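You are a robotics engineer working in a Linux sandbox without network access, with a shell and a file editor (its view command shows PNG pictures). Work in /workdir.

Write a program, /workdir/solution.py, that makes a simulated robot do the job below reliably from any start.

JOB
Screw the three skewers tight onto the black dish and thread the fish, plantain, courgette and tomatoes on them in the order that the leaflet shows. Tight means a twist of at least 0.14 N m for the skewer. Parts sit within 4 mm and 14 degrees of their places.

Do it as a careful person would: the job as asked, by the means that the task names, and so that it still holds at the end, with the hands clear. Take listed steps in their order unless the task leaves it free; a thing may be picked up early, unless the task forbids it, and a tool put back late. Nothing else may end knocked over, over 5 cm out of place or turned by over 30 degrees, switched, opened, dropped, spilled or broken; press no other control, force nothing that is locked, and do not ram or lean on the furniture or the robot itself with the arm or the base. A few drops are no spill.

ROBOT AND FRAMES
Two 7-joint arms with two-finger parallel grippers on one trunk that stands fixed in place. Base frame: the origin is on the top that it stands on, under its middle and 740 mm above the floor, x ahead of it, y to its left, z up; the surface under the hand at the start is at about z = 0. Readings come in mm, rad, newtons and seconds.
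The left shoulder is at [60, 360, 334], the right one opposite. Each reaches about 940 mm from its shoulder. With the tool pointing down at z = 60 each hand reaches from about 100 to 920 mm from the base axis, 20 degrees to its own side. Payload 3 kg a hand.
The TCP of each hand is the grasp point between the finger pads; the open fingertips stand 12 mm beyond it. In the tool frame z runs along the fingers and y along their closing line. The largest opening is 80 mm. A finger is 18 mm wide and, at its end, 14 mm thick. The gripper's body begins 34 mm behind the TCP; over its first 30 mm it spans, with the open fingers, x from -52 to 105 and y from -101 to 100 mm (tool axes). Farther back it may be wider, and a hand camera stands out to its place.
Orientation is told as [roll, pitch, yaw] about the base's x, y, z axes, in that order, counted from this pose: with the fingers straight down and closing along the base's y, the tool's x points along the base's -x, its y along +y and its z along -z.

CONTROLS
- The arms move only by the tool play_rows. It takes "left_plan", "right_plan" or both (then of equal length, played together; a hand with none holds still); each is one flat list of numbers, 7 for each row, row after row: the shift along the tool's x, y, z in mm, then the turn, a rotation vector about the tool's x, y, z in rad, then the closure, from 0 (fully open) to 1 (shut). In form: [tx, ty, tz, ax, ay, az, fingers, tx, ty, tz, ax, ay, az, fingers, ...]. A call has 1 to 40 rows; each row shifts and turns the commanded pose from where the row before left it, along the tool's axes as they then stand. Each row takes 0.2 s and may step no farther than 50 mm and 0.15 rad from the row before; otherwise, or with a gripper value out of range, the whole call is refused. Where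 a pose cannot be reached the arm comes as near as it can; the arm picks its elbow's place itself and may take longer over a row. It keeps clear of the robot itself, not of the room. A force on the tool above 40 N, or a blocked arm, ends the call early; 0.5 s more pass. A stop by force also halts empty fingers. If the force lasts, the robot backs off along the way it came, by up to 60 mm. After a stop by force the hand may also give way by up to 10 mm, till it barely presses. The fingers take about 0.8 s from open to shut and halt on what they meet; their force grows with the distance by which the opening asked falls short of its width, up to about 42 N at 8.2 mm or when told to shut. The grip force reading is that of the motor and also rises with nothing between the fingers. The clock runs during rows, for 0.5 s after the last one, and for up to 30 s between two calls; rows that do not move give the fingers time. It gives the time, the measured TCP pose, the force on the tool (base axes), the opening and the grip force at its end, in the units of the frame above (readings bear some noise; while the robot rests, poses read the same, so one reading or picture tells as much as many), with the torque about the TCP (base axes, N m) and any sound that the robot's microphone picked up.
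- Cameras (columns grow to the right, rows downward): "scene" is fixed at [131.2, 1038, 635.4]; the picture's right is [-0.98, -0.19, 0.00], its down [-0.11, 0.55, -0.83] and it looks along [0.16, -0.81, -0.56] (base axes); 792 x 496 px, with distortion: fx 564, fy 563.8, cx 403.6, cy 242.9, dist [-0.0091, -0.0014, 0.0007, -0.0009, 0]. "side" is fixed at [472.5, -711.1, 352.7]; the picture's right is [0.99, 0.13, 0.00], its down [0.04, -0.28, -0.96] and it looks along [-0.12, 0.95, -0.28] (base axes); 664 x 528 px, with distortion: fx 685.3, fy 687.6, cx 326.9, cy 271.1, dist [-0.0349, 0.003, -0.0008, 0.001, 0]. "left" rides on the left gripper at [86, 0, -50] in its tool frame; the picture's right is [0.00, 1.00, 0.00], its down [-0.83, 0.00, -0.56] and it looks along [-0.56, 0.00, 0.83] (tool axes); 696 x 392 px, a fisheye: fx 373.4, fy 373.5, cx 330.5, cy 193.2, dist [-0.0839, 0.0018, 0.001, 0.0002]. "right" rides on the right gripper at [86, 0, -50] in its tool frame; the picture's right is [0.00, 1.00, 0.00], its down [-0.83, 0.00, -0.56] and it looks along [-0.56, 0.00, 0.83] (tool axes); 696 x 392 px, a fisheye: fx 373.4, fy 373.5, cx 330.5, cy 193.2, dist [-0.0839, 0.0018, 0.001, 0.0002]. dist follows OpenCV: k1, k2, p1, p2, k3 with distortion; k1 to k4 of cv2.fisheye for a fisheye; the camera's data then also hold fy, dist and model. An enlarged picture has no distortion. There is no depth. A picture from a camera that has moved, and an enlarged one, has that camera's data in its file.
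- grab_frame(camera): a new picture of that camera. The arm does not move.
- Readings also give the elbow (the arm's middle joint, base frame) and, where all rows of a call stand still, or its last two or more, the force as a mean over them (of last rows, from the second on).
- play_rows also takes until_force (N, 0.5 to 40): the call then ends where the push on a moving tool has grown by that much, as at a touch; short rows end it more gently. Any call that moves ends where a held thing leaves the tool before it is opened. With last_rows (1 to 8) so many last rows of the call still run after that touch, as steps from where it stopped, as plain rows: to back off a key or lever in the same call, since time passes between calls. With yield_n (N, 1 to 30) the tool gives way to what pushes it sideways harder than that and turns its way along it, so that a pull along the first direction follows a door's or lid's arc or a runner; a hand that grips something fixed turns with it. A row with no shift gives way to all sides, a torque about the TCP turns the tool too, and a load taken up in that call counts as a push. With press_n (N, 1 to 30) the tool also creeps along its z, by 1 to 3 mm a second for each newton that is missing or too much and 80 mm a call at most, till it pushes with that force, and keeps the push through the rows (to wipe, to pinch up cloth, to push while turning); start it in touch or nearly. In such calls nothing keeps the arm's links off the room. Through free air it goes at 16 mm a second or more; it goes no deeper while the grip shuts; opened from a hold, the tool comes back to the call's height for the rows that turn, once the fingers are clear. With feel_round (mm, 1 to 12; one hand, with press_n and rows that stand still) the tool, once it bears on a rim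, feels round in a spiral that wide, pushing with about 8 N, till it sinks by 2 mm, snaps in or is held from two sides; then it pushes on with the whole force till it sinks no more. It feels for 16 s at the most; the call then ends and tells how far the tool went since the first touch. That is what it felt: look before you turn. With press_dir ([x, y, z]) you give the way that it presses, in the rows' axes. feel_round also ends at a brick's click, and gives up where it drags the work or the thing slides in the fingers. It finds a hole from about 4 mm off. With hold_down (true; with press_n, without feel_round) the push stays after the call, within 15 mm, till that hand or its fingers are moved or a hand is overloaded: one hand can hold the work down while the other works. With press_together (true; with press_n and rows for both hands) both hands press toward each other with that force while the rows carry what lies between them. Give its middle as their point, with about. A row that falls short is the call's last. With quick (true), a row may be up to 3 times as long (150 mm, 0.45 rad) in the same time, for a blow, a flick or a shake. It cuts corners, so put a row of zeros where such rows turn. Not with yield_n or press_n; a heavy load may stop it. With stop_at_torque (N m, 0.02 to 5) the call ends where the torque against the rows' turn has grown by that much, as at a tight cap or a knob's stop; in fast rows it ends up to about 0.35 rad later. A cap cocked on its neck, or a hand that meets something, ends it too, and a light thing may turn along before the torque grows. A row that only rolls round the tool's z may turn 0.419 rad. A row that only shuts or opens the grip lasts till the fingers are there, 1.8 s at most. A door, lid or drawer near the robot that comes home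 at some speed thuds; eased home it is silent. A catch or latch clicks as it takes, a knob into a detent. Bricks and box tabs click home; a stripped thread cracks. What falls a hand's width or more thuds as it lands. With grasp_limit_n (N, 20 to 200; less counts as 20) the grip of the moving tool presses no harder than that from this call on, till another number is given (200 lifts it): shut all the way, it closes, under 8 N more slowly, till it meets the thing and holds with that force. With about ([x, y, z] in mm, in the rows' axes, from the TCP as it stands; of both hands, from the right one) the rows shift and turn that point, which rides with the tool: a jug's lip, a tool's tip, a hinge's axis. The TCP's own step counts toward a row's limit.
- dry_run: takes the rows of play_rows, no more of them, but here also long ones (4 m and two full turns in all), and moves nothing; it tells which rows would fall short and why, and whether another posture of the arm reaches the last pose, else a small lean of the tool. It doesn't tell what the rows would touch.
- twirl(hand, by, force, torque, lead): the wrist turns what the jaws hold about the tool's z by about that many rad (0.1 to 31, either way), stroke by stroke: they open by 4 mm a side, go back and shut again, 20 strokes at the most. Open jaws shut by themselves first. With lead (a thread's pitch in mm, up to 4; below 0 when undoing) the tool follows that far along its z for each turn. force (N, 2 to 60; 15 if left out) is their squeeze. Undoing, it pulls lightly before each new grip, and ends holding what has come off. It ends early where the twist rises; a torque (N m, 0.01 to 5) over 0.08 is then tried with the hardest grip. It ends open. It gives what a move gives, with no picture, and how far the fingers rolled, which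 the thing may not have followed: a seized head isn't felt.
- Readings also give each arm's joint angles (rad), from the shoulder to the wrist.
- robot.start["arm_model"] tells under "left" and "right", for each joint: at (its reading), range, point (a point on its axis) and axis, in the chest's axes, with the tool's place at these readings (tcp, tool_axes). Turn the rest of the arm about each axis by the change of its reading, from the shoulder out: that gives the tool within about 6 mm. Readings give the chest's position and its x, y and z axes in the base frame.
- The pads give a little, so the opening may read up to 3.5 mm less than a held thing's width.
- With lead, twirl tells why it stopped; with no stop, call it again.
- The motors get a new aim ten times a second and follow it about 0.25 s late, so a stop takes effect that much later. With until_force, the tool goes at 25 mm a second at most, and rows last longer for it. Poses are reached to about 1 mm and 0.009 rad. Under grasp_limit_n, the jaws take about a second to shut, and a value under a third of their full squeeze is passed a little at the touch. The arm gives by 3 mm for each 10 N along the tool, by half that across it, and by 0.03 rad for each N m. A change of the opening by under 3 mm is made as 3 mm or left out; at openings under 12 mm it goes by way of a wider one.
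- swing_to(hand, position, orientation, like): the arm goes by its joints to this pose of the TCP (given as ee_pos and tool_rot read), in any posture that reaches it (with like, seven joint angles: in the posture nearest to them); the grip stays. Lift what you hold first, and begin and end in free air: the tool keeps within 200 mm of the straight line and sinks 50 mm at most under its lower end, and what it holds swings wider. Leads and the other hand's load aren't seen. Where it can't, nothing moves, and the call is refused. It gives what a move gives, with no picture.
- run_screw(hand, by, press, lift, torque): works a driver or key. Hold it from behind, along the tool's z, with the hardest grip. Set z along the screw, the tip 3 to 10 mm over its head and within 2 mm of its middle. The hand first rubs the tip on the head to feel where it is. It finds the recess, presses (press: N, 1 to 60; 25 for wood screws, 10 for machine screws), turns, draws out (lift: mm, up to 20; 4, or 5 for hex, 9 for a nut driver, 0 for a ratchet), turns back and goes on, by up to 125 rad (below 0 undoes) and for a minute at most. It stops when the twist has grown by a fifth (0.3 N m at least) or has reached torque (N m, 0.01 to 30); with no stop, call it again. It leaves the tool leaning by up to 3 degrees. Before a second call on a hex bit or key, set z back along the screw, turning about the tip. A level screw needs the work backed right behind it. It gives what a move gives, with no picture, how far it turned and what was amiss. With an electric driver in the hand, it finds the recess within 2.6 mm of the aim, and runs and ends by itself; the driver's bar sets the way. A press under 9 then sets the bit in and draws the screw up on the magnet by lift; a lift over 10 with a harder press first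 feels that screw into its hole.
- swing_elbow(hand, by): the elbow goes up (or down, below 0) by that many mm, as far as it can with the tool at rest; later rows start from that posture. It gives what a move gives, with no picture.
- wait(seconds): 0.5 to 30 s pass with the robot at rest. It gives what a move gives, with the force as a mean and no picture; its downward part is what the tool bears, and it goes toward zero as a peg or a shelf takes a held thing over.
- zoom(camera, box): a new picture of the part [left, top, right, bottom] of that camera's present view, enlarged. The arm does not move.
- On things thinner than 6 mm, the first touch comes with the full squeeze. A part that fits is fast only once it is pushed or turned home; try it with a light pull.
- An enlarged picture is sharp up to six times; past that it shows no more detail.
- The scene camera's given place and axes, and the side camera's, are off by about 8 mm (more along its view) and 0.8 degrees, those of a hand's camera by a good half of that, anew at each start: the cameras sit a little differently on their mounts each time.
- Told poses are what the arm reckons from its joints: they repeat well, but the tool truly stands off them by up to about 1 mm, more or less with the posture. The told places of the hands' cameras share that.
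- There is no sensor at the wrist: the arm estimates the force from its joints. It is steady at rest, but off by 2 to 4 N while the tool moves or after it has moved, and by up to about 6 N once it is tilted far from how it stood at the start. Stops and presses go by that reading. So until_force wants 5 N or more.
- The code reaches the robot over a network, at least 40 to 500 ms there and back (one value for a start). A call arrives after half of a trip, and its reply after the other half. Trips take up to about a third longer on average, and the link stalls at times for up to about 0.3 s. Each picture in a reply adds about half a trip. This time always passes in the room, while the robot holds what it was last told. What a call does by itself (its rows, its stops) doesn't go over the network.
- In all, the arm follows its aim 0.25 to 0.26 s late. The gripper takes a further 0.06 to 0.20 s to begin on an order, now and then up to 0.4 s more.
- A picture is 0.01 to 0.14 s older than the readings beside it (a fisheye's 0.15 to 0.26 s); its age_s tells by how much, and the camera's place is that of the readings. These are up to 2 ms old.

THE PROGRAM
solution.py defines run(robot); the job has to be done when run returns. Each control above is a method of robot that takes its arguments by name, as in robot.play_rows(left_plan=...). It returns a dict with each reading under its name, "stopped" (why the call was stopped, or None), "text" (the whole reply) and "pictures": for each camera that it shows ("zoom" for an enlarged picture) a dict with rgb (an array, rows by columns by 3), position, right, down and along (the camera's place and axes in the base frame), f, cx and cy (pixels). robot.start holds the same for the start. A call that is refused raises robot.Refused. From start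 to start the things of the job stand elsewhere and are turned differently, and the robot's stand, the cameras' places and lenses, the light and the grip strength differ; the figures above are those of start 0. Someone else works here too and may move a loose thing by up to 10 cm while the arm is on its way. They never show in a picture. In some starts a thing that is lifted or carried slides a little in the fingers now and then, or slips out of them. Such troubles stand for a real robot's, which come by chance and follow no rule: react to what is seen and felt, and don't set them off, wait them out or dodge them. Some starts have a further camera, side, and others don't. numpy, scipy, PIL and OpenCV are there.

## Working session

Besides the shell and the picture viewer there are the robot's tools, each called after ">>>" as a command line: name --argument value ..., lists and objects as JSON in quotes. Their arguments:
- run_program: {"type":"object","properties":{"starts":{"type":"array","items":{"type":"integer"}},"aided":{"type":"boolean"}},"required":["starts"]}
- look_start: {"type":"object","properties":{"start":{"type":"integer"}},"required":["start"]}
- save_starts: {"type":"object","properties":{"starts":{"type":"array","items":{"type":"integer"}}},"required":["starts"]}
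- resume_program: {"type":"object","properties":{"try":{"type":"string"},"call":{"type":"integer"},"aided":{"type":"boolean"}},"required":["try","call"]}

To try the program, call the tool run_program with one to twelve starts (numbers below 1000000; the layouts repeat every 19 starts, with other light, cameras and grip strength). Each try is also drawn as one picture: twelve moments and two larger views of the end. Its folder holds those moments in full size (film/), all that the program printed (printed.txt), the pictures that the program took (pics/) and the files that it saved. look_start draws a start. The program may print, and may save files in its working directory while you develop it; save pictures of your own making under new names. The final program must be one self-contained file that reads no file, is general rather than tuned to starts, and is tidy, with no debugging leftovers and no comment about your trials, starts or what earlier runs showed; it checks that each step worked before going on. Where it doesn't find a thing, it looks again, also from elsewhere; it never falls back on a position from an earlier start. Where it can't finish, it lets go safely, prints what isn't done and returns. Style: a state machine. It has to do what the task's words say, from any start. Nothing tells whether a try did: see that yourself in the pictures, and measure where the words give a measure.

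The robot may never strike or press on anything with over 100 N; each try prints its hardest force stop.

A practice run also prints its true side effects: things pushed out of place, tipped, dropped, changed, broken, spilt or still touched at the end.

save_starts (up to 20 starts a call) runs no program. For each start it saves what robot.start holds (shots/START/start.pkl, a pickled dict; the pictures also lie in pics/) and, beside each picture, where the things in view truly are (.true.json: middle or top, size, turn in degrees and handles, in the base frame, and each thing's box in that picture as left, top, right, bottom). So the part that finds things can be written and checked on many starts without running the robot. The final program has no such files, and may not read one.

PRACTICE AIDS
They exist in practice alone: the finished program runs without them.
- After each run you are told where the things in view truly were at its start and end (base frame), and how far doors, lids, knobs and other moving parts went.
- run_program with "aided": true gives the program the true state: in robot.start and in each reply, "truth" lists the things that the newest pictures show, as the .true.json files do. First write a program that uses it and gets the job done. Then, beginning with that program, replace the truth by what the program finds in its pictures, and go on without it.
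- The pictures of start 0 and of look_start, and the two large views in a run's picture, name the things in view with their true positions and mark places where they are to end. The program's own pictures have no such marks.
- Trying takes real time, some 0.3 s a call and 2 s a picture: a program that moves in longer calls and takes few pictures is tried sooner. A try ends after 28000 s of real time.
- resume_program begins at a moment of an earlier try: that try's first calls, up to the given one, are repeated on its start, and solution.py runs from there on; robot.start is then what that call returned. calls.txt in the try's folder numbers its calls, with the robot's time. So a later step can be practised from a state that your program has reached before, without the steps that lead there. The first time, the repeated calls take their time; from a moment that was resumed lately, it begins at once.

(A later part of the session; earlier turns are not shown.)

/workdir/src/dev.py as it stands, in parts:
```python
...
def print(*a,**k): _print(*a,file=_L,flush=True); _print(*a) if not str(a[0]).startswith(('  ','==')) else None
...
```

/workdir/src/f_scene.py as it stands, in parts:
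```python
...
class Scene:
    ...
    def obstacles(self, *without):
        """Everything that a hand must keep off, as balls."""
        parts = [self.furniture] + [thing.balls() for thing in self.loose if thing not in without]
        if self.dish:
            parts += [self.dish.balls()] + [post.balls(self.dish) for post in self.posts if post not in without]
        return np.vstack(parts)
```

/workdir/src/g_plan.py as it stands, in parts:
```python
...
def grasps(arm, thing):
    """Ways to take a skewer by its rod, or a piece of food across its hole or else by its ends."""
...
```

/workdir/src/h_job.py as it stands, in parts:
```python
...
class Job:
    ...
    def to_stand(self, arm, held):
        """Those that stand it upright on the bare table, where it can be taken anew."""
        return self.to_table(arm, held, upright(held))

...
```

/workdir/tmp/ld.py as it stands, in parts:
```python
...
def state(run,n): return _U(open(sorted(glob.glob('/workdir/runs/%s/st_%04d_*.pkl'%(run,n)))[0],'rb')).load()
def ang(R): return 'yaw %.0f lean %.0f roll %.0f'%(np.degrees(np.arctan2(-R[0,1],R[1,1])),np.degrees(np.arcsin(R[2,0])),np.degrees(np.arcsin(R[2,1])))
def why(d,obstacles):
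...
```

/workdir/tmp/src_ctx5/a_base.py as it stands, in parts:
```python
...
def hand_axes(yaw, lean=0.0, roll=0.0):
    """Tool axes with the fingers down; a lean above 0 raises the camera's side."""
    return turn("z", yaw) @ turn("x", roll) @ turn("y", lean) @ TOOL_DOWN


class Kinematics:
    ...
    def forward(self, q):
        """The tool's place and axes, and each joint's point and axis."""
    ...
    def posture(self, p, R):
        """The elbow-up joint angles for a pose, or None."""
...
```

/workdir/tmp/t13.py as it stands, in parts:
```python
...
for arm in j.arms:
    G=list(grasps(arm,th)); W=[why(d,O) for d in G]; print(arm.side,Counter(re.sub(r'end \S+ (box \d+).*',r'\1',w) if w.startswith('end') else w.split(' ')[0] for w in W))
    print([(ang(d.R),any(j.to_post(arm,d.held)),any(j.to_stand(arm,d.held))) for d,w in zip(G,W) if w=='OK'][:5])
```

```bash
cd /workdir && tmp/f 036_start29 251 420 | head -70
```

```text
== #251 t=0 survey right 
 ['skew', 334, -4, 'skew', 285, -210, 'skew', 341, -298, 'fish', 345, 119, 'fish', 434, 179, 'fish', 268, 65, 'plan', 433, 270, 'plan', 255, 311, 'pla
== #277 t=363 locate left 'skewer', [334, -4, 18], 1
 fit_skewer skewer [333.8 -2 26.3] d [-3.9 2.4 7.8] tilt 0 yaw 0 q 0.34 || err [53.8 -26 72.3] tilt 95 yaw -119.0
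 lying [328.8 -1.1 12.9] [-0.89 0.45 -0.07] q 0.81 || err [0.6 -1 1.1] tilt 95 yaw -119.0
== #285 t=374 pick left 'skewer', [329, -1, 13], 1
 no descent
pick: there is no way to take this skewer
== #285 t=374 locate left 'skewer', [285, -210, 18], 1
 fit_skewer skewer [284.7 -206.9 25.9] d [-0.9 1 5.3] tilt 0 yaw 0 q 0.35 || err [-5.3 57.1 65.9] tilt 101 yaw -128.0
 lying [276.9 -206.7 13 ] [-0.92 0.27 -0.29] q 0.97 || err [0.4 -6.8 -10.5] tilt 95 yaw -116.0
== #293 t=384 pick left 'skewer', [277, -207, 13], 1
 no descent
pick: there is no way to take this skewer
== #294 t=391 locate right 'skewer', [341, -298, 18], 1
 fit_skewer skewer [340 -293.6 34 ] d [-0 0.5 2.6] tilt 0 yaw 0 q 0.25 || err [50 -29.6 74 ] tilt 101 yaw -128.0
 lying [334.9 -290.6 24.9] [-0.84 0.51 -0.19] q 0.64 || err [-0.2 1.2 0.6] tilt 101 yaw -128.0
== #302 t=402 pick right 'skewer', [335, -291, 25], 1
 descent left [305 -270 26] yaw -35 lean -11 roll -15 [-36, -0, 8], [1, 0, -0]
 #309 {'lim': 200} [304.1, -269.4, 25.6] op 3.8 38.8 
== #311 t=425 carry left 'skewer', [335, -291, 25], 1
 no descent
== #311 t=425 set_down left 'skewer', [335, -291, 25], 1
 descent left [362 328 56] yaw 75 lean 90 roll 0 [-36.5, -0 , 8 ], [1, 0, -0]
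 #315 {'uf': 6} [362.3, 327.9, 55.6] op 3.8 38.7 TOUCH25
== #318 t=441 locate left 'skewer', [360, 320, 19], 1
 fit_skewer skewer [359.2 318.3 16.1] d [-1.7 -0.4 1.1] tilt 0 yaw 0 q 0.68 || err [-0.8 -0.7 -2.9] tilt 0 yaw 1.0
== #328 t=454 pick left 'skewer', [361, 318, 18], 1
 descent left [361 318 121] yaw -15 lean 15 roll 0 [-26.5, 0 , 99 ], [0.26, 0 , -0.97]
 pick skewer [359.7 318.9 18.5] d [-1.1 1.3 0 ] tilt 0 yaw 0 q 0.92 || err [-0.3 -0.1 -0.5] tilt 0 yaw 1.0
 #336 {'lim': 200} [360.8, 317.7, 120.4] op 5.1 39.1 
== #338 t=472 carry left 'skewer', [360, 318, 18], 1
 descent left [384 -106 138] yaw 176 lean 15 roll 0 [-25.7, 0 , 98.6], [0.26, 0 , -0.97]
== #340 t=475 align left 'skewer', [360, 318, 18], 1
 find_nut skewer [386.4 -106.6 228 ] d [1.6 -0.8 -0 ] tilt 0 yaw -169 q 0.90 || err [1.4 -0.6 -0 ] tilt 0 yaw -169.0
 find_nut skewer [383.8 -106 58.6] d [-0.1 0.1 0 ] tilt 0 yaw -170 q 0.87 || err [0.8 -1 -0.4] tilt 0 yaw -170.0
== #348 t=482 seat left 'skewer', [360, 318, 18], 1
 #349 {'uf': 6} [381.5, -105.4, 141.3] op 4.9 39.2 TOUCH11
== #352 t=489 screw left 
 descent left [383 -106 142] yaw -60 lean 0 roll 0 None
 #359 {'lim': 200} [383.5, -106.3, 141.8] op 5.1 38.8 
 #360 twirl {} [382.4, -103.5, 138.5] op 11.9 0.0 fingers rolled: 19.548 | strokes: 7
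== #364 t=568 tighten left 
 descent left [384 -106 37] yaw 85 lean 40 roll -7 None
 knurl 1.00 [-172.0]
 knurl 0.02 [-172.0]
 knurl 0.94 [-172.0]
 TRUTH tighten [[396.0, -104.0, 15.0], -5.0, 0, [384.0, -103.0, 91.0], -172.0, 0]
== #400 t=624 locate left 'skewer', [329, -1, 13], 0
 fit_skewer skewer [333.9 -1.6 20.9] d [-3.1 3.7 4.3] tilt 0 yaw 0 q 0.25 || err [53.9 -25.6 66.9] tilt 95 yaw -119.0
 lying [329.7 -1.5 9.9] [-0.89 0.45 -0.08] q 0.96 || err [1.5 -1.4 -2.5] tilt 95 yaw -119.0
== #409 t=634 pick left 'skewer', [330, -2, 10], 0
 no descent
pick: there is no way to take this skewer
== #409 t=634 locate left 'skewer', [277, -207, 13], 0
 REFUSED swing_to it found no way there; nothing moved [179 -207 235]
 REFUSED swing_to it found no way there; nothing moved [277 -304 235]
 fit_skewer skewer [283.6 -207.6 20 ] d [-1.5 2.2 0.8] tilt 0 yaw 0 q 0.30 || err [56.6 -22.6 66 ] tilt 95 yaw -116.0
 lying [277.4 -207.2 12.6] [-0.91 0.4 -0.09] q 0.94 || err [1.2 -0.5 -0.4] tilt 95 yaw -116.0
== #419 t=642 pick left 'skewer', [277, -207, 13], 0
 DRY left hand would fall short: row 1, 2 row 1: the arm would meet the other arm; short by 259.0 mm and 0.0 rad; another posture of the arm reaches t
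 DRY left hand would fall short: row 1, 2 row 1: the arm would meet the other arm; short by 258.0 mm and 0.0 rad; another posture of the arm reaches t
 REFUSED swing_to it found no way there; nothing moved [229 -186 330]
 REFUSED swing_to it found no way there; nothing moved [229 -186 330]
 REFUSED swing_to it found no way there; nothing moved [228 -185 330]
 REFUSED swing_to it found no way there; nothing moved [218 -181 330]
 DRY left hand would fall short: row 1, 2 row 1: the arm would meet the other arm; short by 259.0 mm and 0.0 rad; another posture of the arm reaches t
 DRY left hand would fall short: row 1, 2 row 1: the arm would meet the other arm; short by 258.0 mm and 0.0 rad; another posture of the arm reaches t
 REFUSED swing_to it found no way there; nothing moved [229 -186 330]
 REFUSED swing_to it found no way there; nothing moved [229 -186 330]
```

```bash
cd /workdir/tmp && export OMP_NUM_THREADS=1 && python - <<'E'
from ld import *
from collections import Counter
for n in (409,419):
    j=state('036_start29',n); th=j.thing; O=j.scene.obstacles(th); print(th.centre,th.axes[:,2])
    for arm in j.arms:
        G=list(grasps(arm,th)); W=[why(d,O) for d in G]; print(arm.side,len(G),Counter(re.sub(r'end \S+ (box \d+).*',r'\1',w) if w.startswith('end') else w.split(' ')[0] for w in W))
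        print([(ang(d.R),d.held.centre.round().tolist(),any(j.to_stand(arm,d.held))) for d,w in zip(G,W) if w=='OK'][:4])
    if n==409:
        for d,w in list(zip(G,W))[::1]:
            if d.held.centre[2]>7 and w.startswith('end'): print('  ',ang(d.R),d.p.round(),w)
K=j.arms[1].joints
for p in ([150,-740,430],[200,-860,430],[180,-820,330],[200,-880,400]):
    q=K.posture(np.array(p,float),hand_axes(-1.3,0.2)); print(p,q.round(2),K.forward(q)[2][2:5].round().tolist())
E
```

```text
[329.66  -1.51   9.92] [-0.89  0.45 -0.08]
left 224 Counter({'box 4': 113, 'box 2': 41, 'box 1': 27, 'box 5': 24, 'box 0': 19})
[]
right 224 Counter({'box 4': 113, 'box 2': 41, 'box 1': 27, 'box 5': 24, 'box 0': 19})
[]
   yaw -22 lean -15 roll 45 [296.  14.   8.] end -93 box 4 [283. -49.   2.   4.]
   yaw -22 lean -15 roll 45 [295.  13.  10.] end -91 box 4 [283. -49.   2.   4.]
   yaw -22 lean -15 roll 45 [294.  12.  11.] end -88 box 4 [276. -52.  15.   2.]
   yaw -22 lean -15 roll 45 [293.  11.  12.] end -85 box 4 [276. -52.  15.   2.]
   yaw -22 lean -15 roll 45 [286.  19.   7.] end -95 box 4 [268.  65.  30.  26.]
   yaw -22 lean -15 roll 45 [285.  18.   9.] end -93 box 4 [268.  65.  30.  26.]
   yaw -22 lean -15 roll 45 [283.  17.  10.] end -90 box 4 [268.  65.  30.  26.]
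   yaw -22 lean -15 roll 45 [282.  16.  11.] end -87 box 4 [268.  65.  30.  26.]
   yaw -22 lean -15 roll 45 [275.  24.   6.] end -97 box 4 [268.  65.  30.  26.]
   yaw -22 lean -15 roll 45 [274.  23.   8.] end -95 box 4 [268.  65.  30.  26.]
   yaw -22 lean -15 roll 45 [273.  22.   9.] end -92 box 4 [268.  65.  30.  26.]
   yaw -22 lean -15 roll 45 [272.  22.  10.] end -89 box 4 [268.  65.  30.  26.]
   yaw -22 lean -15 roll 45 [262.  31.   5.] end -100 box 4 [268.  65.  30.  26.]
   yaw -22 lean -15 roll 45 [260.  30.   6.] end -97 box 4 [268.  65.  30.  26.]
   yaw -22 lean -15 roll 45 [259.  29.   8.] end -94 box 4 [268.  65.  30.  26.]
   yaw -22 lean -15 roll 45 [258.  28.   9.] end -92 box 4 [268.  65.  30.  26.]
   yaw -22 lean -5 roll 45 [295.  10.  13.] end -74 box 4 [282. -65.   2.   4.]
   yaw -22 lean -5 roll 45 [284.  15.  12.] end -76 box 4 [276. -52.  15.   2.]
   yaw -22 lean -5 roll 45 [273.  20.  11.] end -78 box 4 [274. -55.  15.   2.]
   yaw -22 lean -5 roll 45 [260.  27.   9.] end -80 box 4 [268.  65.  30.  26.]
   yaw -24 lean -18 roll 30 [297.  14.   9.] end -42 box 4 [276. -52.  15.   2.]
   yaw -24 lean -18 roll 30 [296.  13.  10.] end -39 box 4 [274. -55.  15.   2.]
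   yaw -24 lean -18 roll 30 [295.  13.  12.] end -35 box 4 [273. -57.  15.   2.]
   yaw -24 lean -18 roll 30 [294.  12.  13.] end -32 box 4 [272. -60.  15.   2.]
   yaw -24 lean -18 roll 30 [286.  19.   8.] end -44 box 4 [268.  65.  30.  26.]
   yaw -24 lean -18 roll 30 [285.  19.   9.] end -41 box 4 [268.  65.  30.  26.]
   yaw -24 lean -18 roll 30 [284.  18.  11.] end -37 box 4 [268.  65.  30.  26.]
   yaw -24 lean -18 roll 30 [283.  18.  12.] end -34 box 4 [268.  65.  30.  26.]
   yaw -24 lean -18 roll 30 [275.  25.   7.] end -46 box 4 [268.  65.  30.  26.]
   yaw -24 lean -18 roll 30 [274.  24.   8.] end -43 box 4 [268.  65.  30.  26.]
   yaw -24 lean -18 roll 30 [273.  24.  10.] end -39 box 4 [268.  65.  30.  26.]
   yaw -24 lean -18 roll 30 [272.  23.  12.] end -36 box 4 [268.  65.  30.  26.]
   yaw -24 lean -18 roll 30 [262.  31.   5.] end -48 box 4 [268.  65.  30.  26.]
   yaw -24 lean -18 roll 30 [261.  31.   7.] end -45 box 4 [268.  65.  30.  26.]
   yaw -24 lean -18 roll 30 [260.  30.   9.] end -42 box 4 [268.  65.  30.  26.]
   yaw -24 lean -18 roll 30 [259.  30.  10.] end -39 box 4 [268.  65.  30.  26.]
   yaw -24 lean -5 roll 30 [295.  11.  14.] end -22 box 2 [294. -41.  15.   2.]
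   yaw -24 lean -5 roll 30 [285.  17.  13.] end -24 box 2 [ 60. 360.   0.  66.]
   yaw -24 lean -5 roll 30 [274.  22.  12.] end -26 box 2 [ 60. 360.   0.  66.]
   yaw -24 lean -5 roll 30 [261.  29.  11.] end -28 box 2 [259.  44.  10.   2.]
   yaw -25 lean -19 roll 15 [297.  14.   9.] end -25 box 2 [291. -42.  15.   2.]
   yaw -25 lean -19 roll 15 [296.  14.  11.] end -21 box 2 [291. -42.  15.   2.]
   yaw -25 lean -19 roll 15 [295.  14.  12.] end -17 box 2 [291. -42.  15.   2.]
   yaw -25 lean -19 roll 15 [294.  14.  14.] end -14 box 2 [291. -42.  15.   2.]
   yaw -25 lean -19 roll 15 [286.  20.   8.] end -27 box 2 [ 60. 360.   0.  66.]
   yaw -25 lean -19 roll 15 [285.  20.  10.] end -23 box 2 [ 60. 360.   0.  66.]
   yaw -25 lean -19 roll 15 [284.  19.  11.] end -19 box 2 [ 60. 360.   0.  66.]
   yaw -25 lean -19 roll 15 [284.  19.  13.] end -16 box 2 [ 60. 360.   0.  66.]
   yaw -25 lean -19 roll 15 [275.  25.   7.] end -29 box 2 [260.  44.  10.   2.]
   yaw -25 lean -19 roll 15 [275.  25.   9.] end -25 box 2 [260.  44.  10.   2.]
   yaw -25 lean -19 roll 15 [274.  25.  10.] end -21 box 2 [260.  44.  10.   2.]
   yaw -25 lean -19 roll 15 [273.  25.  12.] end -20 box 1 [268.  65.  30.  26.]
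   yaw -25 lean -19 roll 15 [262.  32.   6.] end -31 box 2 [259.  44.  10.   2.]
   yaw -25 lean -19 roll 15 [261.  32.   7.] end -27 box 2 [259.  44.  10.   2.]
   yaw -25 lean -19 roll 15 [260.  32.   9.] end -26 box 1 [268.  65.  30.  26.]
   yaw -25 lean -19 roll 15 [260.  31.  11.] end -26 box 1 [268.  65.  30.  26.]
   yaw -25 lean -5 roll 15 [296.  13.  15.] end -9 box 2 [294. -41.  15.   2.]
   yaw -25 lean -5 roll 15 [285.  18.  14.] end -11 box 2 [ 60. 360.   0.  66.]
   yaw -25 lean -5 roll 15 [275.  24.  13.] end -14 box 1 [268.  65.  30.  26.]
   yaw -25 lean -5 roll 15 [261.  30.  11.] end -26 box 1 [268.  65.  30.  26.]
   yaw -27 lean -20 roll 0 [297.  15.   9.] end -16 box 5 [268.  65.  30.  26.]
   yaw -27 lean -20 roll 0 [296.  15.  11.] end -14 box 5 [268.  65.  30.  26.]
   yaw -27 lean -20 roll 0 [296.  15.  13.] end -13 box 5 [268.  65.  30.  26.]
   yaw -27 lean -20 roll 0 [295.  16.  15.] end -11 box 5 [268.  65.  30.  26.]
   yaw -27 lean -20 roll 0 [286.  20.   8.] end -20 box 4 [268.  65.  30.  26.]
   yaw -27 lean -20 roll 0 [286.  21.  10.] end -20 box 4 [268.  65.  30.  26.]
   yaw -27 lean -20 roll 0 [285.  21.  12.] end -19 box 4 [268.  65.  30.  26.]
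   yaw -27 lean -20 roll 0 [284.  21.  14.] end -17 box 4 [268.  65.  30.  26.]
   yaw -27 lean -20 roll 0 [276.  26.   7.] end -22 box 1 [268.  65.  30.  26.]
   yaw -27 lean -20 roll 0 [275.  26.   9.] end -22 box 1 [268.  65.  30.  26.]
   yaw -27 lean -20 roll 0 [274.  26.  11.] end -22 box 1 [268.  65.  30.  26.]
   yaw -27 lean -20 roll 0 [274.  26.  13.] end -22 box 1 [268.  65.  30.  26.]
   yaw -27 lean -20 roll 0 [262.  32.   6.] end -26 box 1 [268.  65.  30.  26.]
   yaw -27 lean -20 roll 0 [262.  33.   8.] end -26 box 1 [268.  65.  30.  26.]
   yaw -27 lean -20 roll 0 [261.  33.   9.] end -26 box 1 [268.  65.  30.  26.]
   yaw -27 lean -20 roll 0 [260.  33.  11.] end -26 box 1 [268.  65.  30.  26.]
   yaw -27 lean -5 roll 0 [297.  15.  15.] end -4 box 4 [345. 119.  30.  26.]
   yaw -27 lean -5 roll 0 [286.  20.  14.] end -6 box 4 [268.  65.  30.  26.]
   yaw -27 lean -5 roll 0 [276.  26.  13.] end -14 box 1 [268.  65.  30.  26.]
   yaw -27 lean -5 roll 0 [262.  32.  12.] end -26 box 1 [268.  65.  30.  26.]
   yaw -28 lean -19 roll -15 [297.  15.   9.] end -25 box 0 [298.  42.  10.   2.]
   yaw -28 lean -19 roll -15 [297.  16.  11.] end -24 box 5 [345. 119.  30.  26.]
   yaw -28 lean -19 roll -15 [296.  17.  12.] end -24 box 5 [345. 119.  30.  26.]
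   yaw -28 lean -19 roll -15 [296.  18.  14.] end -24 box 5 [345. 119.  30.  26.]
   yaw -28 lean -19 roll -15 [287.  21.   8.] end -27 box 0 [286.  43.  10.   2.]
   yaw -28 lean -19 roll -15 [286.  21.  10.] end -24 box 5 [345. 119.  30.  26.]
   yaw -28 lean -19 roll -15 [286.  22.  11.] end -24 box 5 [345. 119.  30.  26.]
   yaw -28 lean -19 roll -15 [285.  23.  13.] end -23 box 4 [345. 119.  30.  26.]
   yaw -28 lean -19 roll -15 [276.  26.   7.] end -29 box 0 [275.  43.  10.   2.]
   yaw -28 lean -19 roll -15 [275.  27.   9.] end -26 box 4 [268.  65.  30.  26.]
   yaw -28 lean -19 roll -15 [275.  28.  10.] end -25 box 4 [268.  65.  30.  26.]
   yaw -28 lean -19 roll -15 [275.  28.  12.] end -24 box 1 [268.  65.  30.  26.]
   yaw -28 lean -19 roll -15 [262.  33.   6.] end -31 box 0 [268.  65.  30.  26.]
   yaw -28 lean -19 roll -15 [262.  33.   7.] end -27 box 0 [268.  65.  30.  26.]
   yaw -28 lean -19 roll -15 [262.  34.   9.] end -26 box 1 [268.  65.  30.  26.]
   yaw -28 lean -19 roll -15 [261.  35.  11.] end -26 box 1 [268.  65.  30.  26.]
   yaw -28 lean -5 roll -15 [298.  17.  15.] end -24 box 5 [345. 119.  30.  26.]
   yaw -28 lean -5 roll -15 [287.  22.  14.] end -24 box 5 [345. 119.  30.  26.]
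   yaw -28 lean -5 roll -15 [277.  27.  13.] end -24 box 5 [345. 119.  30.  26.]
   yaw -28 lean -5 roll -15 [263.  34.  11.] end -26 box 1 [268.  65.  30.  26.]
   yaw -29 lean -18 roll -30 [297.  16.   9.] end -42 box 4 [268.  65.  30.  26.]
   yaw -29 lean -18 roll -30 [297.  17.  10.] end -39 box 4 [268.  65.  30.  26.]
   yaw -29 lean -18 roll -30 [297.  18.  12.] end -35 box 4 [268.  65.  30.  26.]
   yaw -29 lean -18 roll -30 [297.  19.  13.] end -32 box 4 [268.  65.  30.  26.]
   yaw -29 lean -18 roll -30 [287.  21.   8.] end -44 box 4 [268.  65.  30.  26.]
   yaw -29 lean -18 roll -30 [287.  22.   9.] end -41 box 4 [268.  65.  30.  26.]
   yaw -29 lean -18 roll -30 [286.  23.  11.] end -37 box 4 [268.  65.  30.  26.]
   yaw -29 lean -18 roll -30 [286.  25.  12.] end -34 box 4 [268.  65.  30.  26.]
   yaw -29 lean -18 roll -30 [276.  26.   7.] end -46 box 4 [268.  65.  30.  26.]
   yaw -29 lean -18 roll -30 [276.  28.   8.] end -43 box 4 [268.  65.  30.  26.]
   yaw -29 lean -18 roll -30 [276.  29.  10.] end -39 box 4 [268.  65.  30.  26.]
   yaw -29 lean -18 roll -30 [276.  30.  12.] end -36 box 4 [268.  65.  30.  26.]
   yaw -29 lean -18 roll -30 [263.  33.   5.] end -48 box 4 [268.  65.  30.  26.]
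   yaw -29 lean -18 roll -30 [263.  34.   7.] end -45 box 4 [268.  65.  30.  26.]
   yaw -29 lean -18 roll -30 [262.  35.   9.] end -42 box 4 [268.  65.  30.  26.]
   yaw -29 lean -18 roll -30 [262.  37.  10.] end -39 box 4 [268.  65.  30.  26.]
   yaw -29 lean -5 roll -30 [299.  18.  14.] end -26 box 5 [345. 119.  30.  26.]
   yaw -29 lean -5 roll -30 [288.  24.  13.] end -26 box 5 [345. 119.  30.  26.]
   yaw -29 lean -5 roll -30 [277.  29.  12.] end -26 box 5 [345. 119.  30.  26.]
   yaw -29 lean -5 roll -30 [264.  36.  11.] end -28 box 0 [268.  65.  30.  26.]
   yaw -31 lean -15 roll -45 [298.  16.   8.] end -93 box 4 [268.  65.  30.  26.]
   yaw -31 lean -15 roll -45 [298.  18.  10.] end -91 box 4 [268.  65.  30.  26.]
   yaw -31 lean -15 roll -45 [298.  19.  11.] end -88 box 4 [268.  65.  30.  26.]
   yaw -31 lean -15 roll -45 [298.  21.  12.] end -85 box 4 [268.  65.  30.  26.]
   yaw -31 lean -15 roll -45 [287.  21.   7.] end -95 box 4 [268.  65.  30.  26.]
   yaw -31 lean -15 roll -45 [287.  23.   9.] end -93 box 4 [268.  65.  30.  26.]
   yaw -31 lean -15 roll -45 [287.  24.  10.] end -90 box 4 [268.  65.  30.  26.]
   yaw -31 lean -15 roll -45 [287.  26.  11.] end -87 box 4 [268.  65.  30.  26.]
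   yaw -31 lean -15 roll -45 [276.  27.   6.] end -97 box 4 [268.  65.  30.  26.]
   yaw -31 lean -15 roll -45 [276.  28.   8.] end -95 box 4 [268.  65.  30.  26.]
   yaw -31 lean -15 roll -45 [276.  30.   9.] end -92 box 4 [268.  65.  30.  26.]
   yaw -31 lean -15 roll -45 [276.  31.  10.] end -89 box 4 [268.  65.  30.  26.]
   yaw -31 lean -15 roll -45 [263.  33.   5.] end -100 box 4 [268.  65.  30.  26.]
   yaw -31 lean -15 roll -45 [263.  35.   6.] end -97 box 4 [268.  65.  30.  26.]
   yaw -31 lean -15 roll -45 [263.  36.   8.] end -94 box 4 [268.  65.  30.  26.]
   yaw -31 lean -15 roll -45 [263.  38.   9.] end -92 box 4 [268.  65.  30.  26.]
   yaw -31 lean -5 roll -45 [300.  20.  13.] end -74 box 4 [347.  69.  10.   2.]
   yaw -31 lean -5 roll -45 [289.  25.  12.] end -76 box 4 [268.  65.  30.  26.]
   yaw -31 lean -5 roll -45 [278.  31.  11.] end -78 box 4 [268.  65.  30.  26.]
   yaw -31 lean -5 roll -45 [265.  37.   9.] end -80 box 4 [268.  65.  30.  26.]
[ 277.42 -207.22   12.59] [-0.91  0.4  -0.09]
left 224 Counter({'box 4': 96, 'box 2': 72, 'box 0': 48, 'OK': 6, 'box 9': 2})
[('yaw -24 lean -20 roll 0', [-35.0, 0.0, 17.0], True), ('yaw -24 lean -5 roll 0', [-36.0, -0.0, 6.0], True), ('yaw -24 lean -5 roll 0', [-36.0, -0.0, 8.0], True), ('yaw -24 lean -5 roll 0', [-48.0, -0.0, 6.0], True)]
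right 224 Counter({'box 4': 96, 'box 2': 72, 'box 0': 48, 'top': 6, 'box 9': 2})
[]
[150, -740, 430] [-1.33 -0.4   0.    2.2  -0.01  1.54 -0.03] [[31.0, -240.0, 625.0], [49.0, -314.0, 657.0], [141.0, -696.0, 650.0]]
[200, -860, 430] [-1.3  -0.    0.    1.79  0.    1.56  0.  ] [[60.0, -359.0, 650.0], [82.0, -438.0, 650.0], [188.0, -817.0, 650.0]]
[180, -820, 330] [-1.31 -0.1   0.    2.15 -0.    1.29 -0.01] [[52.0, -331.0, 649.0], [73.0, -410.0, 657.0], [169.0, -776.0, 550.0]]
[200, -880, 400] [-1.31  0.06  0.    1.78 -0.    1.5  -0.01] [[65.0, -378.0, 650.0], [86.0, -458.0, 645.0], [188.0, -836.0, 620.0]]
```

```bash
cd /workdir; ls; wc -l src/*; ls runs | tail -10
```

```text
__pycache__
build.py
lib0.py
pics
runs
shots
solution.py
src
start0
tmp
      5 src/00_head.txt
      0 src/__pycache__
     87 src/a_base.py
     40 src/c_colour.py
    103 src/c_view.py
    231 src/d_things.py
    121 src/dev.py
    172 src/e_arm.py
    362 src/f_scene.py
    226 src/g_plan.py
    570 src/h_job.py
   1917 total
033_start28
034_start29
034_start31
034_start33
034_start34
034_start35
035_start10
035_start14
035_start33
036_start29wc: src/__pycache__: Is a directory
```

```bash
cd /workdir; cat src/00_head.txt src/a_base.py src/c_colour.py src/c_view.py
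```

```text
"""Screws three skewers onto the black dish and threads the food on them as the leaflet shows.

Lengths are in mm, angles in rad, places in the robot's base frame. Things are found by their
colours in the hand cameras' pictures, and measured by fitting their shapes to their outlines.
"""
import copy
import itertools
import re

import cv2
import numpy as np
from scipy import ndimage
from scipy.spatial.transform import Rotation

UP = np.array([0.0, 0.0, 1.0])
AROUND = np.linspace(0, 2 * np.pi, 40, endpoint=False)
TOOL_DOWN = np.diag([-1.0, 1.0, -1.0])
ELBOW_UP = (0, 1, 3, 4, 5, 6)  # the joints that move; the third stays at 0
DRAWN_IN = (-0.87, 0, 2.56, 0, 1.45)  # joints 2 to 6 with the hand high and near the shoulder


def turn(axis, angle):
    """Rotation matrix about a unit axis, or about 'x', 'y' or 'z'."""
    x, y, z = np.eye(3)["xyz".index(axis)] if isinstance(axis, str) else axis
    k = np.array([[0, -z, y], [z, 0, -x], [-y, x, 0]])
    return np.eye(3) + np.sin(angle) * k + (1 - np.cos(angle)) * k @ k


def rotvec(R):
    return cv2.Rodrigues(np.ascontiguousarray(R))[0].ravel()


def from_rotvec(v):
    return cv2.Rodrigues(np.array(v, float))[0]


def unit(v):
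    return np.asarray(v, float) / np.linalg.norm(v)


def hand_axes(yaw, lean=0.0, roll=0.0):
    """Tool axes with the fingers down; a lean above 0 raises the camera's side."""
    return turn("z", yaw) @ turn("x", roll) @ turn("y", lean) @ TOOL_DOWN


class Kinematics:
    """One arm's joints, from the model that the robot tells."""

    def __init__(self, model, chest):
        self.at = np.array(model["at"])
        self.low, self.high = np.array(model["range"]).T
        self.points = np.array(model["point"]) + chest
        self.axes = np.array([unit(a) for a in model["axis"]])
        self.tcp = np.array(model["tcp"]) + chest
        self.tool = Rotation.from_matrix(np.array(model["tool_axes"]).T).as_matrix()
        self.shoulder = self.points[0]

    def forward(self, q):
        """The tool's place and axes, and each joint's point and axis."""
        R, t = np.eye(3), np.zeros(3)
        points, axes = np.empty((7, 3)), np.empty((7, 3))
        for i in range(7):
            points[i], axes[i] = R @ self.points[i] + t, R @ self.axes[i]
            R = R @ from_rotvec(self.axes[i] * (q[i] - self.at[i]))
            t = points[i] - R @ self.points[i]
        return R @ self.tcp + t, R @ self.tool, points, axes

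    def solve(self, p, R, seed, free=range(7), margin=0.06):
        """Joint angles near the seed that reach the pose, or None."""
        q, free = np.array(seed, float), list(free)
        for _ in range(30):
            here, axes_now, points, axes = self.forward(q)
            error = np.r_[(p - here) / 300, rotvec(R @ axes_now.T)]
            if np.abs(error).max() < 2e-3:
                return q
            J = np.c_[np.cross(axes, here - points) / 300, axes].T[:, free]
            step = J.T @ np.linalg.solve(J @ J.T + 1e-3 * np.eye(6), error)
            q[free] += step * min(1, 0.5 / np.abs(step).max())
            q = np.clip(q, self.low + margin, self.high - margin)
        return None

    def posture(self, p, R):
        """The elbow-up joint angles for a pose, or None."""
        wrist = p - 210 * R[:, 2] - self.shoulder
        if not 170 < np.linalg.norm(wrist) < 790:
            return None
        seed = np.array([np.arctan2(wrist[1], wrist[0]) * self.axes[0, 2], 0.2, 0, 2.0, 0, 1.0, 0])
        left_over = rotvec(self.forward(seed)[1].T @ R)
        seed[6] = left_over[2] * np.sign(self.axes[6] @ self.tool[:, 2])
        middle = (self.low[6] + self.high[6]) / 2
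        seed[6] = (seed[6] - middle + np.pi) % (2 * np.pi) - np.pi + middle
        return self.solve(p, R, seed, free=ELBOW_UP, margin=0.12)
from a_base import *


def table_colour(rgb):
    """The mean colour of the green table in a wide picture."""
    r, g, b = pixels = rgb[::3, ::3].reshape(-1, 3).T.astype(float)
    return np.median(pixels[:, (g > 1.08 * r) & (g > 1.03 * b) & (g > 50)], axis=1)


def materials(rgb, table):
    """A mask for each material, and each pixel's lack of green, from colours balanced so that the table is grey."""
    colour = cv2.GaussianBlur(rgb.astype(np.float32), (0, 0), 0.8) / np.float32(table) + 0.02
    light = colour.sum(axis=2)
    red, blue = (colour[..., 0] - colour[..., 1]) / light, colour[..., 2] / light
    light = light / np.percentile(light[::4, ::4], 75)
    lit, glaring = light > 0.12, rgb[..., :2].min(axis=2) > 235
    orange = lit & (red > 0.09) & (red < 0.33) & (blue < 0.26) & (blue < 0.37 - 0.6 * red)
    olive = lit & (blue < 0.22) & (blue < 0.31 - 0.87 * red)
    pale = (red > 0.03) & (red < 0.09) & (blue > 0.21) & (blue < 0.305 + 0.03 * glaring) & (light > 0.6)
    pink = lit & (red > 0.04) & (red < 0.3) & (blue > 0.281 - 0.2 * red) & (blue < 0.4)
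    neutral = (red > 0.03) & (red < 0.14) & (abs(blue - 0.335) < 0.065)
    tomato = lit & (red > 0.3) & (blue > 0.26 - 0.45 * red)
    grey = neutral & (red < 0.11) & (blue > 0.275 + 0.3 * red) & (light > 0.5)
    return {
        "table": lit & (abs(red) < 0.03) & (abs(blue - 0.325) < 0.035),
        "blue": lit & (blue > 0.42),
        "black": neutral & (light < 0.5) | (light < 0.18),
        "grey": grey & (red > 0.04),
        "metal": neutral & (light > 0.3),
        "orange": orange & ~olive,
        "slice": orange & ~olive,
        "pale": pale,
        "flesh": pink & (red > 0.075),
        "pink": pink & (red > 0.1) & (light > 0.45) & ~ndimage.binary_fill_holes(tomato),
        "tomato": tomato,
        "plantain": orange | lit & (red > 0) & (red < 0.33) & (blue < 0.26),
        "courgette": pale | lit & (red < 0.1) & (blue < 0.285 - 0.2 * red),
        "fish": pink,
        "skewer": grey,
    }, red + blue
from c_colour import *


class View:
    """A hand camera's picture, placed by the measured error of its mount."""

    def __init__(self, picture, tool, mount, table):
        self.rgb = picture["rgb"]
        self.masks, self.ungreen = materials(self.rgb, table)
        self.told_eye = np.array(picture["position"], float)
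        self.told_axes = np.column_stack([picture[k] for k in ("right", "down", "along")])
        self.focal = np.array([picture["f"], picture.get("fy", picture["f"])])
        self.middle = np.array([picture["cx"], picture["cy"]])
        self.fisheye = np.array(picture["dist"]) if picture.get("model") == "fisheye" else None
        self.open = np.ones(self.rgb.shape[:2], bool)
        self.tool, self.wide = tool, None
        self.place(mount)

    def place(self, mount):
        self.eye = self.told_eye + self.tool @ mount[:3]
        self.axes = from_rotvec(self.tool @ mount[3:]) @ self.told_axes

    def pixels(self, points):
        local = (np.reshape(points, (-1, 3)) - self.eye) @ self.axes
        if self.fisheye is None:
            return local[:, :2] / np.maximum(local[:, 2:], 1) * self.focal + self.middle
        off = np.linalg.norm(local[:, :2], axis=1, keepdims=True) + 1e-9
        angle = np.minimum(np.arctan2(off, local[:, 2:]), 1.45)
        bent = angle * np.polyval(np.r_[self.fisheye[::-1], 1], angle**2)
        return local[:, :2] / off * bent * self.focal + self.middle

    def local_rays(self, pixels):
        flat = (np.reshape(pixels, (-1, 2)) - self.middle) / self.focal
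        if self.fisheye is not None:
            flat = cv2.fisheye.undistortPoints(flat[None], np.eye(3), self.fisheye)[0]
        rays = np.c_[flat, np.ones(len(flat))]
        return rays / np.linalg.norm(rays, axis=1, keepdims=True)

    def scale(self, point):
        """Pixels for each mm at a point."""
        return self.focal[0] / np.linalg.norm(point - self.eye)

    def circle(self, point, radius):
        """The mask of a ball round a point."""
        ahead = unit(point - self.eye)
        side = unit(np.cross(ahead, self.axes[:, 1]))
        rim = point + radius * (np.outer(np.cos(AROUND), side) + np.outer(np.sin(AROUND), np.cross(ahead, side)))
        return self.cover(rim)

    def cover(self, points):
        """The mask of the convex hull of some points."""
        mask = np.zeros(self.rgb.shape[:2], np.uint8)
        return cv2.fillConvexPoly(mask, cv2.convexHull(np.int32(self.pixels(points).round())), 1) > 0

    def without(self, bodies):
        """This view with what some bodies, each given as balls, hide left out."""
        view = copy.copy(self)
        for balls in bodies:
            points = balls[:, None, :3] + balls[:, 3, None, None] * np.r_[np.eye(3), -np.eye(3)]
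            view.open = view.open & ~ndimage.binary_dilation(self.cover(points), iterations=8)
        return view

    def sample(self, mask, points):
        """The mask's values where the points show; False for those out of the picture or seen too flatly."""
        points = np.reshape(points, (-1, 3))
        u, v = self.pixels(points).round().astype(int).T
        offsets = points - self.eye
        steep = offsets[:, 2] < -0.55 * np.linalg.norm(offsets, axis=1)
        shown = steep & (u >= 0) & (v >= 0) & (u < mask.shape[1]) & (v < mask.shape[0])
        return shown & mask[v * shown, u * shown]

    def at_height(self, pixels, z):
        rays = self.local_rays(pixels) @ self.axes.T
        return self.eye + rays * (z - self.eye[2]) / np.minimum(rays[:, 2:], -0.05)


class Outline:
    """The rim of a patch in a view, to be compared with a convex body."""

    def __init__(self, view, patch, trusted, most=140):
        rows, cols = np.nonzero((patch[:, 1:] != patch[:, :-1]) & trusted[:, 1:])
        across = np.c_[cols + 0.5, rows]
        rows, cols = np.nonzero((patch[1:] != patch[:-1]) & trusted[1:])
        pixels = np.r_[across, np.c_[cols, rows + 0.5]]
        self.pixels = pixels[np.random.default_rng(0).permutation(len(pixels))[:most]]
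        self.view = view
        if not len(pixels):
            return
        rays = view.local_rays(self.pixels)
        ahead = unit(rays.mean(axis=0))
        side = unit(np.cross([0, 1, 0], ahead))
        self.facing = np.column_stack([side, np.cross(ahead, side), ahead])
        rays = rays @ self.facing
        self.flat = rays[:, :2] / rays[:, 2:]

    def misfit(self, vertices):
        """How many mm each point of the rim lies outside the body's silhouette."""
        local = (vertices - self.view.eye) @ (self.view.axes @ self.facing)
        flat = local[:, :2] / local[:, 2:]
        hull = flat[cv2.convexHull(np.float32(flat * 1000), returnPoints=False)[:, 0]]
        edges = np.roll(hull, -1, axis=0) - hull
        normals = edges[:, ::-1] * [1, -1] / (np.linalg.norm(edges, axis=1, keepdims=True) + 1e-12)
        return (self.flat @ normals.T - (hull * normals).sum(axis=1)).max(axis=1) * local[:, 2].mean()
```

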